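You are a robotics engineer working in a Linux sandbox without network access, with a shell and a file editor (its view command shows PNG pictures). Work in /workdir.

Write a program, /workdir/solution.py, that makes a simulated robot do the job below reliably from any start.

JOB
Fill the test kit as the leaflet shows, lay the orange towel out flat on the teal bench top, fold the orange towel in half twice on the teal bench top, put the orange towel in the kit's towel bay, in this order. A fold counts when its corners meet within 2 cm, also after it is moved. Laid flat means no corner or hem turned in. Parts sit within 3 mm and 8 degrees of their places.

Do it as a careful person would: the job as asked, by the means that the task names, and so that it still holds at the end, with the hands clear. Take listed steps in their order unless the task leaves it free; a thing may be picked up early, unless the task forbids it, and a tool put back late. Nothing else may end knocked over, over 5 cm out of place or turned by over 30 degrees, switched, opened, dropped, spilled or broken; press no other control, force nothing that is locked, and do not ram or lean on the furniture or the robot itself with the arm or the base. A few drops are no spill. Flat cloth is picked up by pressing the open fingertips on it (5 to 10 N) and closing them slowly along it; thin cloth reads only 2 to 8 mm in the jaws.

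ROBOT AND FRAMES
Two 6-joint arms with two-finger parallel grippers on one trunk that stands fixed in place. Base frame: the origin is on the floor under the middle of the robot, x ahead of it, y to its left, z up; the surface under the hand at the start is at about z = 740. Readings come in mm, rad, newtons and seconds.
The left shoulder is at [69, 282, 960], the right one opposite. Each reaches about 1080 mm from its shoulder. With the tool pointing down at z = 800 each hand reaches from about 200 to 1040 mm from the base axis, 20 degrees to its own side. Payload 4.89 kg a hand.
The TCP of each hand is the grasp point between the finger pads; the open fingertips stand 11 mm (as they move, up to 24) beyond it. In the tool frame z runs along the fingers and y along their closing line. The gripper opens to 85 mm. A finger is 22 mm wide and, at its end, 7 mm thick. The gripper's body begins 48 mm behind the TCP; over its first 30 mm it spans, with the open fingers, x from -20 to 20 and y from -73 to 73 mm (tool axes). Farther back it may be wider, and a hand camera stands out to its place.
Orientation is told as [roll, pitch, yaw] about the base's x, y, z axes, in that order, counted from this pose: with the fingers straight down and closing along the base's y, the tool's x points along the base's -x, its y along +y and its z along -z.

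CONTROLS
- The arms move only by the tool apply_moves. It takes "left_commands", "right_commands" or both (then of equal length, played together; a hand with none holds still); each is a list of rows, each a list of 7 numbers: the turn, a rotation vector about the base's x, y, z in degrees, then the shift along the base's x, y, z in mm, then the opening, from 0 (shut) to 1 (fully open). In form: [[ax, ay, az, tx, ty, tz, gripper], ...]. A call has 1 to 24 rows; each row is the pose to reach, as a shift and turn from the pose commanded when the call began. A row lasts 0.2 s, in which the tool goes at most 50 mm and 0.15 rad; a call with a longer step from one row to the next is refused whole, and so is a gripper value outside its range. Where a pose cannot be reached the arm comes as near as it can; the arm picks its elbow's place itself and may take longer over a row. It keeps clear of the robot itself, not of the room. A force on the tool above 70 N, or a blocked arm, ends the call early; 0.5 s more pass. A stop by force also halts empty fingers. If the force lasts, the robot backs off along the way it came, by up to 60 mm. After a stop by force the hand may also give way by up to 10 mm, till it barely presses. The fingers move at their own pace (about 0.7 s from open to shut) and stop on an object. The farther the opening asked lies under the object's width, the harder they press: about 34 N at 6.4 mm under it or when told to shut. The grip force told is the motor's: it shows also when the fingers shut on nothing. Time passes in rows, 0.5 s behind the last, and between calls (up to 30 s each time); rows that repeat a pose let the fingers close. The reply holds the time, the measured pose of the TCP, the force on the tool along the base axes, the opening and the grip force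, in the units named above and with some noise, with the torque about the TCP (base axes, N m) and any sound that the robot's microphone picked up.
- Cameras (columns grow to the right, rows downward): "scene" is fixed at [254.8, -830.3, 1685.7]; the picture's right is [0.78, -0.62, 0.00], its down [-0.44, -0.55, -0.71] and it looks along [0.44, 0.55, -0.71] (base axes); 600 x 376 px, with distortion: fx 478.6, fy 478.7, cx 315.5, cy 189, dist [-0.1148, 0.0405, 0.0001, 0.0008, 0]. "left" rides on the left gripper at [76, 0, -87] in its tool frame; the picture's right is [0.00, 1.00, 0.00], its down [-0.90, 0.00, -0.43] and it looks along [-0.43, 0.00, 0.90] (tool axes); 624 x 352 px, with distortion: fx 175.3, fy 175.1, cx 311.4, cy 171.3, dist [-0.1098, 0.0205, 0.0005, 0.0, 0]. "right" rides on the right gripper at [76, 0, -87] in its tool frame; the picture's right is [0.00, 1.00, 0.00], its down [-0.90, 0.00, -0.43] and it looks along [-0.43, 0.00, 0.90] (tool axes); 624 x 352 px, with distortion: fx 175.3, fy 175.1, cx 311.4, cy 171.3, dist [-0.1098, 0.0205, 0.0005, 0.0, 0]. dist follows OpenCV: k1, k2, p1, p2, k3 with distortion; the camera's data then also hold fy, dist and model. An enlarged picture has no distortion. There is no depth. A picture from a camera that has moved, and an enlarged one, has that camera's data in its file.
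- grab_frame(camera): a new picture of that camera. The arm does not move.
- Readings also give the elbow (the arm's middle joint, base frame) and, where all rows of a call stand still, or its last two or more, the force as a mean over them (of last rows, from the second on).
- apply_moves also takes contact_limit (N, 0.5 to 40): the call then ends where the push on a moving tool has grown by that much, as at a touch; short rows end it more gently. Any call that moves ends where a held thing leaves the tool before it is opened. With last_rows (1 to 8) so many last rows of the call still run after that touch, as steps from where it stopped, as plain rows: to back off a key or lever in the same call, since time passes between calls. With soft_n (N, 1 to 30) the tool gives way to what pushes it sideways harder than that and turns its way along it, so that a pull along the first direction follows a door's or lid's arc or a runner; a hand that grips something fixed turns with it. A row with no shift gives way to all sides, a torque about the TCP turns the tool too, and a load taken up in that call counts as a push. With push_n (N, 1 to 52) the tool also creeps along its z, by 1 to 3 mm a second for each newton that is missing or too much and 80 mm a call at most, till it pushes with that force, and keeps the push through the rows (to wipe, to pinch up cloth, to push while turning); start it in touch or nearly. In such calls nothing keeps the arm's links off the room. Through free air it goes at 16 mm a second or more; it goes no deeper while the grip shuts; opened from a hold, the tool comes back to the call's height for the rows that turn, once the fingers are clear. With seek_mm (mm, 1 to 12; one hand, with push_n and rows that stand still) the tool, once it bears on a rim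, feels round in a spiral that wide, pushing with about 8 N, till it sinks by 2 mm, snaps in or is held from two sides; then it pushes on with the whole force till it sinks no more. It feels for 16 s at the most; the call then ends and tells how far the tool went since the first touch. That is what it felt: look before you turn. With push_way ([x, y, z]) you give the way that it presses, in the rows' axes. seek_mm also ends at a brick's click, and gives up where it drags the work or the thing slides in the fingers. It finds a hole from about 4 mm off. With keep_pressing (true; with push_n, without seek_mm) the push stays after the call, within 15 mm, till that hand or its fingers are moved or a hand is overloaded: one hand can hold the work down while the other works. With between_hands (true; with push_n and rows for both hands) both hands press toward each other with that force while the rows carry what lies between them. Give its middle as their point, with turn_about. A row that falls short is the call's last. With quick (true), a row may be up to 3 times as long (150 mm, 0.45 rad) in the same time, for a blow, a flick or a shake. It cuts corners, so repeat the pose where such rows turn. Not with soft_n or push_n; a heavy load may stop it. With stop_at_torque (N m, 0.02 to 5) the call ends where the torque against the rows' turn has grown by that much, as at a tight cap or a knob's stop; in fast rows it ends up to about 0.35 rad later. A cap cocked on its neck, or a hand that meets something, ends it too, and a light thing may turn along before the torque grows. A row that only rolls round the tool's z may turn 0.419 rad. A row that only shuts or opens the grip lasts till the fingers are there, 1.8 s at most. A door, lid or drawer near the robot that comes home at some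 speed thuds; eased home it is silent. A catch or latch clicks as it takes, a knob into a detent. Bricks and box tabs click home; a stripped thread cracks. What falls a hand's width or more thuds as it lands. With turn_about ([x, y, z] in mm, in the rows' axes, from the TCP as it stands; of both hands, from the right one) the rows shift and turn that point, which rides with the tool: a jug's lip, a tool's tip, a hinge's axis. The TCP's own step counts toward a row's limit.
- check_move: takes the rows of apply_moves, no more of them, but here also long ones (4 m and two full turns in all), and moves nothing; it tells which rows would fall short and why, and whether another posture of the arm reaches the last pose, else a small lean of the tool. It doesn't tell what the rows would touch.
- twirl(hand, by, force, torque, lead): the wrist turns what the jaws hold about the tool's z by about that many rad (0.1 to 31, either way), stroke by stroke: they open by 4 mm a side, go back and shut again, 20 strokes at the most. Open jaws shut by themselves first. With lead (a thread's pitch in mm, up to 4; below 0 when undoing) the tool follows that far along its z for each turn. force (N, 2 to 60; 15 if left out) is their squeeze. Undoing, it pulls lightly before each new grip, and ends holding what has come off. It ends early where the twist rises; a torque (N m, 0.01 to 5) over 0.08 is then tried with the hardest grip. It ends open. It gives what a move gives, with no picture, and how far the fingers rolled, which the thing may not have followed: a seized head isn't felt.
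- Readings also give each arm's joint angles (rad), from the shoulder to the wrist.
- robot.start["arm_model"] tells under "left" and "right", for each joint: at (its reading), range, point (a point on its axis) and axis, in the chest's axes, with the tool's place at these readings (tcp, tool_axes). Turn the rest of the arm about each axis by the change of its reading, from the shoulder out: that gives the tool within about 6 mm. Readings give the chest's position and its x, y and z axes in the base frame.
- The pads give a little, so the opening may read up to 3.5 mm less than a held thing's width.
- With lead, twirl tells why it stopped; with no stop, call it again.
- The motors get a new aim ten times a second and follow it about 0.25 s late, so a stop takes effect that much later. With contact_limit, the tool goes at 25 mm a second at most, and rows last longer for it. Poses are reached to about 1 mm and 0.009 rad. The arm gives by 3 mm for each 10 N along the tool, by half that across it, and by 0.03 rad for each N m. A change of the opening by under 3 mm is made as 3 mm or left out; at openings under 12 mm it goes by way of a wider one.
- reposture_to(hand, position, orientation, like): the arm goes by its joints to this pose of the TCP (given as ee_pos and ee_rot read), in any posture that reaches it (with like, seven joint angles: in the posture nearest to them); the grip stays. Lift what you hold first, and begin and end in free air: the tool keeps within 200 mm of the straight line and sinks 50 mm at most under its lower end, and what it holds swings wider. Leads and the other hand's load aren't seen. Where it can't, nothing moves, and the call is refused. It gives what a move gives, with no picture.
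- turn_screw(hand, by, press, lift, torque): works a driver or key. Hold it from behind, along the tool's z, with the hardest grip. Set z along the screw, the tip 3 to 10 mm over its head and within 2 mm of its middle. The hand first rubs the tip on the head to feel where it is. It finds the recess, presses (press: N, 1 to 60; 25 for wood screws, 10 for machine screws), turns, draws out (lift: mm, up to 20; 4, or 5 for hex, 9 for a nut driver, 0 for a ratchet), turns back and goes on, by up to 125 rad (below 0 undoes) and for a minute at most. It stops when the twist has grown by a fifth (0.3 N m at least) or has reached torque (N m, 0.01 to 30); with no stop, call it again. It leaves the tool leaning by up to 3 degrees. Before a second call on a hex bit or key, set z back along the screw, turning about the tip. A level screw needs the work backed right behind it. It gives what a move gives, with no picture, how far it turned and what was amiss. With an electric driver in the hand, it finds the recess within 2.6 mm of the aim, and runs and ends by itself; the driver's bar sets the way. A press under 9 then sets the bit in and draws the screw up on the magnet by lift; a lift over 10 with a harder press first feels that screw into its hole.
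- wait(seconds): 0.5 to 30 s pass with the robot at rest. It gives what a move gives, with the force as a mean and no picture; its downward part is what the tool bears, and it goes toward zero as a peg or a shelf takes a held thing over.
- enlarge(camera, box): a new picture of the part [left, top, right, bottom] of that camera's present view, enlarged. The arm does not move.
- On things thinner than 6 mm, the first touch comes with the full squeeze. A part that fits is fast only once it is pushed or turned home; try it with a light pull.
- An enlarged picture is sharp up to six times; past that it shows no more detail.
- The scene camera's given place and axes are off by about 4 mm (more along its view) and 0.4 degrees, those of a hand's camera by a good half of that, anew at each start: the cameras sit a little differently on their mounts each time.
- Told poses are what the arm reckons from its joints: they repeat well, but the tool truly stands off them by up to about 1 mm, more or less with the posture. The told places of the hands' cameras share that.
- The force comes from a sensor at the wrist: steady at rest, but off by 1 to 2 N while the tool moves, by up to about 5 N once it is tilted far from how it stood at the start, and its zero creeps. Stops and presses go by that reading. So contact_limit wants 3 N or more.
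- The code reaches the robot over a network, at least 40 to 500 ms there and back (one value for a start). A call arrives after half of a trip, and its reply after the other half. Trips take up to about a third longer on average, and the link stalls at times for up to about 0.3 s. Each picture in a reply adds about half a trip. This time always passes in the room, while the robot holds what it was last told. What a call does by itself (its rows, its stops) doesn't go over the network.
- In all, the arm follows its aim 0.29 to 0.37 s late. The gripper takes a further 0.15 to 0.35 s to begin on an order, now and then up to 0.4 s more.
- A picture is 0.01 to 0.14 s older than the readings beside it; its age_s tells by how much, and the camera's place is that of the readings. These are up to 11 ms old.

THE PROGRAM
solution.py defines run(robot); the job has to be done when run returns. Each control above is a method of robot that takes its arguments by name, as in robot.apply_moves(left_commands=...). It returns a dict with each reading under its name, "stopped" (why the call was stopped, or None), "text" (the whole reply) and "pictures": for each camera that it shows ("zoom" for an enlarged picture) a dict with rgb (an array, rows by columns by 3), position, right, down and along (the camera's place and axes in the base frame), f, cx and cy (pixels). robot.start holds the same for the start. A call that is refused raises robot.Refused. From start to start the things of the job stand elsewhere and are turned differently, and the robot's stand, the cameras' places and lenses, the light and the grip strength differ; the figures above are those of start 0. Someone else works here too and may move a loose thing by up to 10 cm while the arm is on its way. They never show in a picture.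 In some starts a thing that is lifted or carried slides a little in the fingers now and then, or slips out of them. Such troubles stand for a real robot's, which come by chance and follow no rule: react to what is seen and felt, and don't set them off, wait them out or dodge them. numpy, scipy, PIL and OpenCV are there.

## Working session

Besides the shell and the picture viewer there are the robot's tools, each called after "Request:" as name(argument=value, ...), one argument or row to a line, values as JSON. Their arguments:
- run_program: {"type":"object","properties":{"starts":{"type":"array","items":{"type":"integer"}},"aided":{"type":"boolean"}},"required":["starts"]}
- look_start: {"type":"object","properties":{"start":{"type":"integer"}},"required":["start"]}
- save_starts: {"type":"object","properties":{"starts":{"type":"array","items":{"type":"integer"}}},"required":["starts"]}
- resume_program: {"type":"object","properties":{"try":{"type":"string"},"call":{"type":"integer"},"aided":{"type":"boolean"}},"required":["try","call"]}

Start 0 reads:
t: 0.0
left_ee_pos: [708.3, 330.5, 996.0]
left_ee_rot: [0.002, 0.0, -0.002]
left_force: [0.0, 0.0, 0.0]
left_torque: [0.0, 0.0, 0.0]
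left_grip_width: 85.1
left_grip_force: 0.1
left_joint angles: [-0.068, 0.4, 0.0, 1.466, 1.866, 1.573, -0.07]
left_elbow: [225.0, 423.9, 1352.0]
right_ee_pos: [644.7, -255.9, 1076.0]
right_ee_rot: [0.0, 0.0, 0.0]
right_force: [0.0, 0.0, 0.0]
right_torque: [0.0, 0.0, 0.0]
right_grip_width: 85.1
right_grip_force: 0.1
right_joint angles: [0.051, 0.248, 0.0, 1.463, 1.709, 1.571, 0.051]
right_elbow: [162.9, -407.9, 1372.3]
chest position: [-0.0, 0.0, 960.0]
chest axes: [[1.0, 0.0, 0.0], [0.0, 1.0, 0.0], [0.0, 0.0, 1.0]]
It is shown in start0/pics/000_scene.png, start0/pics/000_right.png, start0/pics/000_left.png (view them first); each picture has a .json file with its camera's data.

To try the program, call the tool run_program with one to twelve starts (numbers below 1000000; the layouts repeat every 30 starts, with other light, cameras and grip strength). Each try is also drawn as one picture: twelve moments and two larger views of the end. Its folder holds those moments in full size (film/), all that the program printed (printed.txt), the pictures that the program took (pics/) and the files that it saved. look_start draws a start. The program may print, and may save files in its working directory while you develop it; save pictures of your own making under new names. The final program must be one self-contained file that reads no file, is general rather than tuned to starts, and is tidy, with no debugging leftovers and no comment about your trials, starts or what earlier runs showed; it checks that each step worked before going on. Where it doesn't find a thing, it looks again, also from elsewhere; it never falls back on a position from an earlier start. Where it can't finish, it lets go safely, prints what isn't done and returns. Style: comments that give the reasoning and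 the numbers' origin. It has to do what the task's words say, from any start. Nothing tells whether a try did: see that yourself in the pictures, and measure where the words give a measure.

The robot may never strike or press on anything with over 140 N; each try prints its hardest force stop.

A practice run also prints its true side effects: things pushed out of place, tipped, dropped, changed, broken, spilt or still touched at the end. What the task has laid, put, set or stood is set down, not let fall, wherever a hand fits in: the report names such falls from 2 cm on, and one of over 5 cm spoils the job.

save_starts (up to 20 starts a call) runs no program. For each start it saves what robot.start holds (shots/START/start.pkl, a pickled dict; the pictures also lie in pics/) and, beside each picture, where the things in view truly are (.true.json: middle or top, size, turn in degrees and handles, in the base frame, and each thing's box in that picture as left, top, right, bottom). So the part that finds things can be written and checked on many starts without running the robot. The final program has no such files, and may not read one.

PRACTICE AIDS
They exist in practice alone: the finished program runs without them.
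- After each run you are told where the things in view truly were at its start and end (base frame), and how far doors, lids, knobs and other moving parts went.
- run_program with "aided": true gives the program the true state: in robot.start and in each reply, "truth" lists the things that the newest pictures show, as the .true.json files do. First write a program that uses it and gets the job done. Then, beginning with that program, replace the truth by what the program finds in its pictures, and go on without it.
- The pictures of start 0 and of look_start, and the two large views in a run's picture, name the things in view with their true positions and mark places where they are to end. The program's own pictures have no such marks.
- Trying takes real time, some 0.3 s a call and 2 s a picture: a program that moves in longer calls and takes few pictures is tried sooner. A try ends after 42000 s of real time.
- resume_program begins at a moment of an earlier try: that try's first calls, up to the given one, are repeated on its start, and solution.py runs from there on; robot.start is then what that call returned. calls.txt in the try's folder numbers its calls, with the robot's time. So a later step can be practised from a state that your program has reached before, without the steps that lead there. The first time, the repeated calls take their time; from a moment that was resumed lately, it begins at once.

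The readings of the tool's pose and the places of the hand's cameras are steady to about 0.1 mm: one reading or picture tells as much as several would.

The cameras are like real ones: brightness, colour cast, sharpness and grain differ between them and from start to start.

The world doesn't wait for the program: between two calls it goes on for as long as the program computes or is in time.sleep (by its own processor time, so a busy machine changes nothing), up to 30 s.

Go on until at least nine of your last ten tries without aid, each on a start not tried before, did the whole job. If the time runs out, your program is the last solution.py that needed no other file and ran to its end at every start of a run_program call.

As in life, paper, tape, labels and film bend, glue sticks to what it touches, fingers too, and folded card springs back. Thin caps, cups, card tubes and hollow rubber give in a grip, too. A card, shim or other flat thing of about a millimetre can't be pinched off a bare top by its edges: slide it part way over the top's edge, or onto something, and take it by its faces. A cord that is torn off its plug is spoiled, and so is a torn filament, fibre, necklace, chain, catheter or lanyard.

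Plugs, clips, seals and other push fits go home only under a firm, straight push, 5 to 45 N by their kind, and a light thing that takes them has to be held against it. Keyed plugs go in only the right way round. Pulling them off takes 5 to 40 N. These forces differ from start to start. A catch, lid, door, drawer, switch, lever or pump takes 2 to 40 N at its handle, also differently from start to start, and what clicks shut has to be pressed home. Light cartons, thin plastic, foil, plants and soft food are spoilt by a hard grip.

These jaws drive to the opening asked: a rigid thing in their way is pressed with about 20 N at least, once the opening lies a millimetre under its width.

```bash
cd /workdir; ls -laR . | head -50; cat start0/pics/*.json; nproc; free -g; python3 -c "import sys, numpy, scipy, cv2, PIL; print(sys.version, numpy.__version__, scipy.__version__, cv2.__version__, PIL.__version__)"
```

```text
.:
total 16
drwxr-xr-x  4 agent agent 4096 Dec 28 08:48 .
drwxr-xr-x 22 root  root  4096 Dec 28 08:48 ..
drwxr-xr-x  2 agent agent 4096 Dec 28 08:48 pics
drwxr-xr-x  3 agent agent 4096 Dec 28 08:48 start0

./pics:
total 8
drwxr-xr-x 2 agent agent 4096 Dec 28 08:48 .
drwxr-xr-x 4 agent agent 4096 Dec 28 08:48 ..

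./start0:
total 12
drwxr-xr-x 3 agent agent 4096 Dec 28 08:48 .
drwxr-xr-x 4 agent agent 4096 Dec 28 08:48 ..
drwxr-xr-x 2 agent agent 4096 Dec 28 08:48 pics

./start0/pics:
total 916
drwxr-xr-x 2 agent agent   4096 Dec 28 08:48 .
drwxr-xr-x 3 agent agent   4096 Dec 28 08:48 ..
-rw-r--r-- 1 agent agent    268 Jan  1  1970 000_left.json
-rw-r--r-- 1 agent agent 295256 Jan  1  1970 000_left.png
-rw-r--r-- 1 agent agent    271 Jan  1  1970 000_right.json
-rw-r--r-- 1 agent agent 275161 Jan  1  1970 000_right.png
-rw-r--r-- 1 agent agent    271 Jan  1  1970 000_scene.json
-rw-r--r-- 1 agent agent 337176 Jan  1  1970 000_scene.png
{"position": [632.5, 330.1, 1083.1], "right": [0.002, 1.0, 0.0007], "down": [0.9025, -0.0021, 0.4307], "along": [0.4307, -0.0002, -0.9025], "f": 175.3, "cx": 311.4, "cy": 171.3, "fy": 175.1, "dist": [-0.1098, 0.0205, 0.0005, 0.0, 0], "model": "radial", "age_s": 0.043}{"position": [568.3, -255.8, 1162.5], "right": [0.0014, 1.0, -0.0002], "down": [0.9025, -0.0011, 0.4307], "along": [0.4307, -0.0008, -0.9025], "f": 175.3, "cx": 311.4, "cy": 171.3, "fy": 175.1, "dist": [-0.1098, 0.0205, 0.0005, 0.0, 0], "model": "radial", "age_s": 0.044}{"position": [254.8, -830.3, 1685.7], "right": [0.782, -0.6233, 0.0], "down": [-0.4407, -0.553, -0.7071], "along": [0.4407, 0.5529, -0.7071], "f": 478.6, "cx": 315.5, "cy": 189.0, "fy": 478.7, "dist": [-0.1148, 0.0405, 0.0001, 0.0008, 0], "model": "radial", "age_s": 0.1}2
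               total        used        free      shared  buff/cache   available
Mem:               3           0           3           0           0           3
Swap:              0           0           0
3.13.15 (main, Aug  5 2026, 12:25:43) [GCC 15.3.0] 2.3.5 1.16.1 4.12.0 12.3.0
```

View /workdir/start0/pics/000_scene.png

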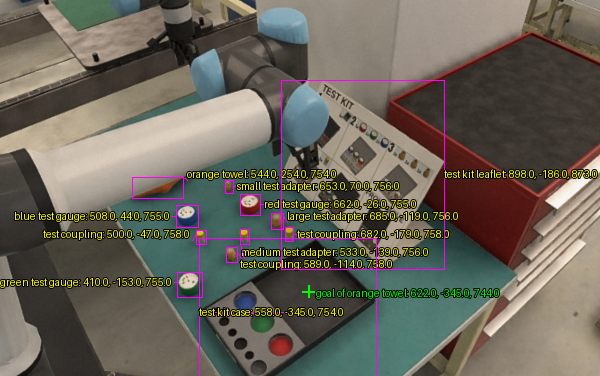

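View /workdir/start0/pics/000_right.png

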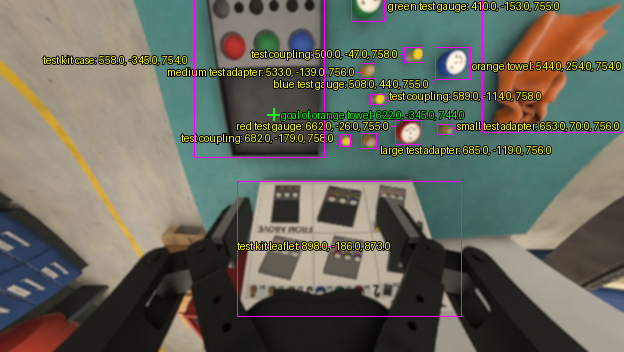

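View /workdir/start0/pics/000_left.png

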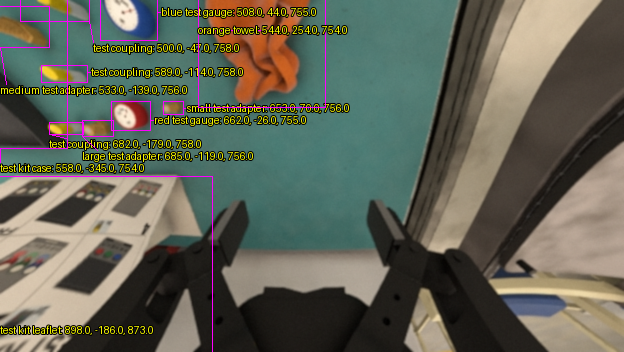

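Request:
save_starts(
  starts=[0,1,2,3,4,5,6,7,8,9,10,11,12,13,14,15,16,17,18,19],
)

```text
shots/0: start.pkl, pics/000_scene.true.json, pics/000_right.true.json, pics/000_left.true.json
shots/1: start.pkl, pics/000_scene.true.json, pics/000_right.true.json, pics/000_left.true.json
shots/2: start.pkl, pics/000_scene.true.json, pics/000_right.true.json, pics/000_left.true.json
shots/3: start.pkl, pics/000_scene.true.json, pics/000_right.true.json, pics/000_left.true.json
shots/4: start.pkl, pics/000_scene.true.json, pics/000_right.true.json, pics/000_left.true.json
shots/5: start.pkl, pics/000_scene.true.json, pics/000_right.true.json, pics/000_left.true.json
shots/6: start.pkl, pics/000_scene.true.json, pics/000_right.true.json, pics/000_left.true.json
shots/7: start.pkl, pics/000_scene.true.json, pics/000_right.true.json, pics/000_left.true.json
shots/8: start.pkl, pics/000_scene.true.json, pics/000_right.true.json, pics/000_left.true.json
shots/9: start.pkl, pics/000_scene.true.json, pics/000_right.true.json, pics/000_left.true.json
shots/10: start.pkl, pics/000_scene.true.json, pics/000_right.true.json, pics/000_left.true.json
shots/11: start.pkl, pics/000_scene.true.json, pics/000_right.true.json, pics/000_left.true.json
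shots/12: start.pkl, pics/000_scene.true.json, pics/000_right.true.json, pics/000_left.true.json
shots/13: start.pkl, pics/000_scene.true.json, pics/000_right.true.json, pics/000_left.true.json
shots/14: start.pkl, pics/000_scene.true.json, pics/000_right.true.json, pics/000_left.true.json
shots/15: start.pkl, pics/000_scene.true.json, pics/000_right.true.json, pics/000_left.true.json
shots/16: start.pkl, pics/000_scene.true.json, pics/000_right.true.json, pics/000_left.true.json
shots/17: start.pkl, pics/000_scene.true.json, pics/000_right.true.json, pics/000_left.true.json
shots/18: start.pkl, pics/000_scene.true.json, pics/000_right.true.json, pics/000_left.true.json
shots/19: start.pkl, pics/000_scene.true.json, pics/000_right.true.json, pics/000_left.true.json
```

Request:
look_start(
  start=1,
)

```text
t: 0.0
left_ee_pos: [569.4, 242.4, 1027.5]
left_ee_rot: [0.002, 0.002, 0.002]
left_force: [0.0, 0.0, 0.0]
left_torque: [0.0, 0.0, 0.0]
left_grip_width: 85.2
left_grip_force: 0.1
left_joint angles: [0.086, 0.113, 0.0, 1.749, 1.859, 1.571, 0.087]
left_elbow: [107.1, 409.1, 1382.1]
right_ee_pos: [652.2, -293.4, 990.4]
right_ee_rot: [0.0, 0.0, 0.002]
right_force: [0.0, 0.0, 0.0]
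right_torque: [0.0, 0.0, 0.0]
right_grip_width: 85.2
right_grip_force: 0.1
right_joint angles: [-0.014, 0.291, 0.0, 1.628, 1.92, 1.571, -0.016]
right_elbow: [182.9, -415.0, 1367.0]
chest position: [-0.0, 0.1, 960.0]
chest axes: [[1.0, 0.0004, 0.0], [-0.0004, 1.0, 0.0], [0.0, 0.0, 1.0]]
pictures: runs/002_start1/pics/000_scene.png, runs/002_start1/pics/000_right.png, runs/002_start1/pics/000_left.png
```

```bash
cd /workdir; ls shots/0 shots/0/pics; cat shots/0/pics/000_scene.true.json; echo; cat shots/0/pics/000_right.true.json; python3 -c "
import pickle
d=pickle.load(open('shots/0/start.pkl','rb'))
for k,v in d.items():
    if k=='pictures':
        for c,p in v.items(): print(c,{a:(b if a!='rgb' else b.shape) for a,b in p.items()})
    else: print(k,v)
"
```

```text
shots/0:
pics
start.pkl

shots/0/pics:
000_left.json
000_left.png
000_left.true.json
000_right.json
000_right.png
000_right.true.json
000_scene.json
000_scene.png
000_scene.true.json
{"time_s": 0.0, "things": [{"name": "blue test gauge", "centre": [508.0, 44.0, 755.0], "size": [52.0, 52.0, 30.0], "yaw": -125.0, "tilt": 0, "foot_top_z": [740.0, 770.0], "box": [176, 205, 198, 227]}, {"name": "green test gauge", "centre": [410.0, -153.0, 755.0], "size": [52.0, 52.0, 30.0], "yaw": -144.0, "tilt": 0, "foot_top_z": [740.0, 770.0], "box": [177, 272, 202, 297]}, {"name": "red test gauge", "centre": [662.0, -26.0, 755.0], "size": [52.0, 52.0, 30.0], "yaw": -79.0, "tilt": 0, "foot_top_z": [740.0, 770.0], "box": [240, 194, 260, 215]}, {"name": "small test adapter", "centre": [653.0, 70.0, 756.0], "size": [22.0, 19.0, 32.0], "yaw": -102.0, "tilt": 0, "foot_top_z": [740.0, 772.0], "box": [225, 180, 233, 193]}, {"name": "test coupling", "centre": [500.0, -47.0, 758.0], "size": [20.0, 20.0, 36.0], "yaw": 111.0, "tilt":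 0, "foot_top_z": [740.0, 776.0], "box": [196, 230, 206, 244]}, {"name": "medium test adapter", "centre": [533.0, -139.0, 756.0], "size": [27.0, 23.0, 32.0], "yaw": -115.0, "tilt": 0, "foot_top_z": [740.0, 772.0], "box": [226, 247, 237, 262]}, {"name": "test coupling", "centre": [682.0, -179.0, 758.0], "size": [20.0, 20.0, 36.0], "yaw": -141.0, "tilt": 0, "foot_top_z": [740.0, 776.0], "box": [285, 227, 293, 241]}, {"name": "large test adapter", "centre": [685.0, -119.0, 756.0], "size": [32.0, 28.0, 32.0], "yaw": 107.0, "tilt": 0, "foot_top_z": [740.0, 772.0], "box": [271, 213, 283, 229]}, {"name": "test coupling", "centre": [589.0, -114.0, 758.0], "size": [20.0, 20.0, 36.0], "yaw": 39.0, "tilt": 0, "foot_top_z": [740.0, 776.0], "box": [240, 229, 249, 244]}, {"name": "orange towel", "centre": [544.0, 254.0, 754.0], "corners": [[418.0, 207.0, 756.0], [654.0, 211.0, 745.0], [634.0, 293.0, 770.0], [454.0, 353.0, 741.0]], "top_z": 789.0, "own_corners": [[600.0, 275.0, 741.0], [654.0, 211.0, 745.0], [461.0, 249.0, 741.0], [454.0, 353.0, 741.0]], "lies_open": 0.34, "box": [132, 177, 183, 198]}, {"name": "teal bench top", "top": [700.0, -20.0, 740.0], "size": [1180.0, 680.0], "yaw": -90.0}, {"name": "kit's towel bay", "top": [622.0, -345.0, 744.0], "size": [206.0, 190.0], "yaw": -90.0}, {"name": "test kit leaflet", "centre": [898.0, -186.0, 873.0], "size": [420.0, 193.0, 265.0], "yaw": -90.0, "tilt": 0, "foot_top_z": [740.0, 1005.0], "box": [281, 80, 444, 269]}, {"name": "test kit case", "centre": [558.0, -345.0, 754.0], "size": [216.0, 328.0, 28.0], "yaw": -90.0, "tilt": 0, "foot_top_z": [740.0, 768.0], "box": [199, 238, 376, 390]}]}
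{"time_s": 0.0, "things": [{"name": "blue test gauge", "centre": [508.0, 44.0, 755.0], "size": [52.0, 52.0, 30.0], "yaw": -125.0, "tilt": 0, "foot_top_z": [740.0, 770.0], "box": [435, 47, 470, 79]}, {"name": "green test gauge", "centre": [410.0, -153.0, 755.0], "size": [52.0, 52.0, 30.0], "yaw": -144.0, "tilt": 0, "foot_top_z": [740.0, 770.0], "box": [351, -20, 384, 21]}, {"name": "red test gauge", "centre": [662.0, -26.0, 755.0], "size": [52.0, 52.0, 30.0], "yaw": -79.0, "tilt": 0, "foot_top_z": [740.0, 770.0], "box": [395, 120, 421, 144]}, {"name": "small test adapter", "centre": [653.0, 70.0, 756.0], "size": [22.0, 19.0, 32.0], "yaw": -102.0, "tilt": 0, "foot_top_z": [740.0, 772.0], "box": [437, 124, 453, 134]}, {"name": "test coupling", "centre": [500.0, -47.0, 758.0], "size": [20.0, 20.0, 36.0], "yaw": 111.0, "tilt": 0, "foot_top_z": [740.0, 776.0], "box": [404, 47, 423, 62]}, {"name": "medium test adapter", "centre": [533.0, -139.0, 756.0], "size": [27.0, 23.0, 32.0], "yaw": -115.0, "tilt": 0, "foot_top_z": [740.0, 772.0], "box": [361, 63, 375, 78]}, {"name": "test coupling", "centre": [682.0, -179.0, 758.0], "size": [20.0, 20.0, 36.0], "yaw": -141.0, "tilt": 0, "foot_top_z": [740.0, 776.0], "box": [340, 134, 350, 146]}, {"name": "large test adapter", "centre": [685.0, -119.0, 756.0], "size": [32.0, 28.0, 32.0], "yaw": 107.0, "tilt": 0, "foot_top_z": [740.0, 772.0], "box": [361, 133, 376, 148]}, {"name": "test coupling", "centre": [589.0, -114.0, 758.0], "size": [20.0, 20.0, 36.0], "yaw": 39.0, "tilt": 0, "foot_top_z": [740.0, 776.0], "box": [370, 94, 385, 104]}, {"name": "orange towel", "centre": [544.0, 254.0, 754.0], "corners": [[418.0, 207.0, 756.0], [654.0, 211.0, 745.0], [634.0, 293.0, 770.0], [454.0, 353.0, 741.0]], "top_z": 789.0, "own_corners": [[600.0, 275.0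, 741.0], [654.0, 211.0, 745.0], [461.0, 249.0, 741.0], [454.0, 353.0, 741.0]], "lies_open": 0.34, "box": [482, -2, 624, 132]}, {"name": "teal bench top", "top": [700.0, -20.0, 740.0], "size": [1180.0, 680.0], "yaw": -90.0}, {"name": "kit's towel bay", "top": [622.0, -345.0, 744.0], "size": [206.0, 190.0], "yaw": -90.0}, {"name": "test kit leaflet", "centre": [898.0, -186.0, 873.0], "size": [420.0, 193.0, 265.0], "yaw": -90.0, "tilt": 0, "foot_top_z": [740.0, 1005.0], "box": [237, 181, 461, 316]}, {"name": "test kit case", "centre": [558.0, -345.0, 754.0], "size": [216.0, 328.0, 28.0], "yaw": -90.0, "tilt": 0, "foot_top_z": [740.0, 768.0], "box": [194, -14, 324, 157]}]}stopped None
text t: 0.0
left_ee_pos: [708.3, 330.5, 996.0]
left_ee_rot: [0.002, 0.0, -0.002]
left_force: [0.0, 0.0, 0.0]
left_torque: [0.0, 0.0, 0.0]
left_grip_width: 85.1
left_grip_force: 0.1
left_joint angles: [-0.068, 0.4, 0.0, 1.466, 1.866, 1.573, -0.07]
left_elbow: [225.0, 423.9, 1352.0]
right_ee_pos: [644.7, -255.9, 1076.0]
right_ee_rot: [0.0, 0.0, 0.0]
right_force: [0.0, 0.0, 0.0]
right_torque: [0.0, 0.0, 0.0]
right_grip_width: 85.1
right_grip_force: 0.1
right_joint angles: [0.051, 0.248, 0.0, 1.463, 1.709, 1.571, 0.051]
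right_elbow: [162.9, -407.9, 1372.3]
chest position: [-0.0, 0.0, 960.0]
chest axes: [[1.0, 0.0, 0.0], [0.0, 1.0, 0.0], [0.0, 0.0, 1.0]]
t 0.0
left_ee_pos [708.3, 330.5, 996.0]
left_ee_rot [0.002, 0.0, -0.002]
left_force [0.0, 0.0, 0.0]
left_torque [0.0, 0.0, 0.0]
left_grip_width 85.1
left_grip_force 0.1
left_joint angles [-0.068, 0.4, 0.0, 1.466, 1.866, 1.573, -0.07]
left_elbow [225.0, 423.9, 1352.0]
right_ee_pos [644.7, -255.9, 1076.0]
right_ee_rot [0.0, 0.0, 0.0]
right_force [0.0, 0.0, 0.0]
right_torque [0.0, 0.0, 0.0]
right_grip_width 85.1
right_grip_force 0.1
right_joint angles [0.051, 0.248, 0.0, 1.463, 1.709, 1.571, 0.051]
right_elbow [162.9, -407.9, 1372.3]
chest position [-0.0, 0.0, 960.0]
chest axes [[1.0, 0.0, 0.0], [0.0, 1.0, 0.0], [0.0, 0.0, 1.0]]
scene {'position': array([ 254.8, -830.3, 1685.7]), 'right': array([ 0.782 , -0.6233,  0.    ]), 'down': array([-0.4407, -0.553 , -0.7071]), 'along': array([ 0.4407,  0.5529, -0.7071]), 'f': 478.6, 'cx': 315.5, 'cy': 189.0, 'fy': 478.7, 'dist': array([-1.148e-01,  4.050e-02,  1.000e-04,  8.000e-04,  0.000e+00]), 'model': 'radial', 'age_s': 0.1, 'rgb': (376, 600, 3)}
right {'position': array([ 568.3, -255.8, 1162.5]), 'right': array([ 1.4e-03,  1.0e+00, -2.0e-04]), 'down': array([ 0.9025, -0.0011,  0.4307]), 'along': array([ 4.307e-01, -8.000e-04, -9.025e-01]), 'f': 175.3, 'cx': 311.4, 'cy': 171.3, 'fy': 175.1, 'dist': array([-0.1098,  0.0205,  0.0005,  0.    ,  0.    ]), 'model': 'radial', 'age_s': 0.044, 'rgb': (352, 624, 3)}
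left {'position': array([ 632.5,  330.1, 1083.1]), 'right': array([2.e-03, 1.e+00, 7.e-04]), 'down': array([ 0.9025, -0.0021,  0.4307]), 'along': array([ 4.307e-01, -2.000e-04, -9.025e-01]), 'f': 175.3, 'cx': 311.4, 'cy': 171.3, 'fy': 175.1, 'dist': array([-0.1098,  0.0205,  0.0005,  0.    ,  0.    ]), 'model': 'radial', 'age_s': 0.043, 'rgb': (352, 624, 3)}
arm_model {'left': {'at': [-0.06859, 0.39951, 0.0, 1.46538, 1.86506, 1.57184, -0.06946], 'range': [[-2.96706, 2.96706], [-1.65806, 1.95477], [0.0, 0.0], [0.03491, 2.86234], [-1.15192, 4.76475], [-2.96706, 2.96706], [-3.05433, 3.05433]], 'point': [[60.0, 420.0, 0.0], [69.5, 282.3, 0.0], [69.5, 282.3, 0.0], [225.4, 424.3, 391.5], [599.7, 450.0, 277.9], [608.4, 323.3, 277.9], [708.2, 330.3, 177.9]], 'axis': [[0.0, 0.0, -1.0], [-0.0685, 0.9977, 0.0], [0.0, 0.0, 0.0], [-0.0685, 0.9977, 0.0], [0.0685, -0.9977, 0.0], [0.9977, 0.0685, 0.0003], [-0.0002, -0.0011, 1.0]], 'slides': [False, False, False, False, False, False, False], 'tcp': [708.2, 330.4, 35.9], 'tool_axes': [[-1.0, 0.0009, -0.0002], [0.0009, 1.0, 0.0011], [0.0002, 0.0011, -1.0]]}, 'right': {'at': [0.05114, 0.24696, 0.0, 1.46171, 1.70903, 1.5708, 0.05096], 'range': [[-2.96706, 2.96706], [-1.65806, 1.95477], [0.0, 0.0], [0.03491, 2.86234], [-1.15192, 4.76475], [-2.96706, 2.96706], [-3.05433, 3.05433]], 'point': [[60.0, -420.0, 0.0], [52.9, -282.2, 0.0], [52.9, -282.2, 0.0], [163.4, -407.7, 412.1], [551.2, -387.8, 358.2], [544.7, -261.0, 358.2], [644.6, -255.9, 258.2]], 'axis': [[0.0, 0.0, 1.0], [-0.0511, 0.9987, 0.0], [0.0, 0.0, 0.0], [-0.0511, 0.9987, 0.0], [0.0511, -0.9987, 0.0], [-0.9987, -0.0511, -0.0002], [0.0002, 0.0001, -1.0]], 'slides': [False, False, False, False, False, False, False], 'tcp': [644.6, -255.9, 116.2], 'tool_axes': [[-1.0, -0.0001, -0.0002],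 [-0.0001, 1.0, 0.0001], [0.0002, 0.0001, -1.0]]}}
```

Request:
save_starts(
  starts=[20,21,22,23,24,25,26,27,28,29],
)

```text
shots/20: start.pkl, pics/000_scene.true.json, pics/000_right.true.json, pics/000_left.true.json
shots/21: start.pkl, pics/000_scene.true.json, pics/000_right.true.json, pics/000_left.true.json
shots/22: start.pkl, pics/000_scene.true.json, pics/000_right.true.json, pics/000_left.true.json
shots/23: start.pkl, pics/000_scene.true.json, pics/000_right.true.json, pics/000_left.true.json
shots/24: start.pkl, pics/000_scene.true.json, pics/000_right.true.json, pics/000_left.true.json
shots/25: start.pkl, pics/000_scene.true.json, pics/000_right.true.json, pics/000_left.true.json
shots/26: start.pkl, pics/000_scene.true.json, pics/000_right.true.json, pics/000_left.true.json
shots/27: start.pkl, pics/000_scene.true.json, pics/000_right.true.json, pics/000_left.true.json
shots/28: start.pkl, pics/000_scene.true.json, pics/000_right.true.json, pics/000_left.true.json
shots/29: start.pkl, pics/000_scene.true.json, pics/000_right.true.json, pics/000_left.true.json
```

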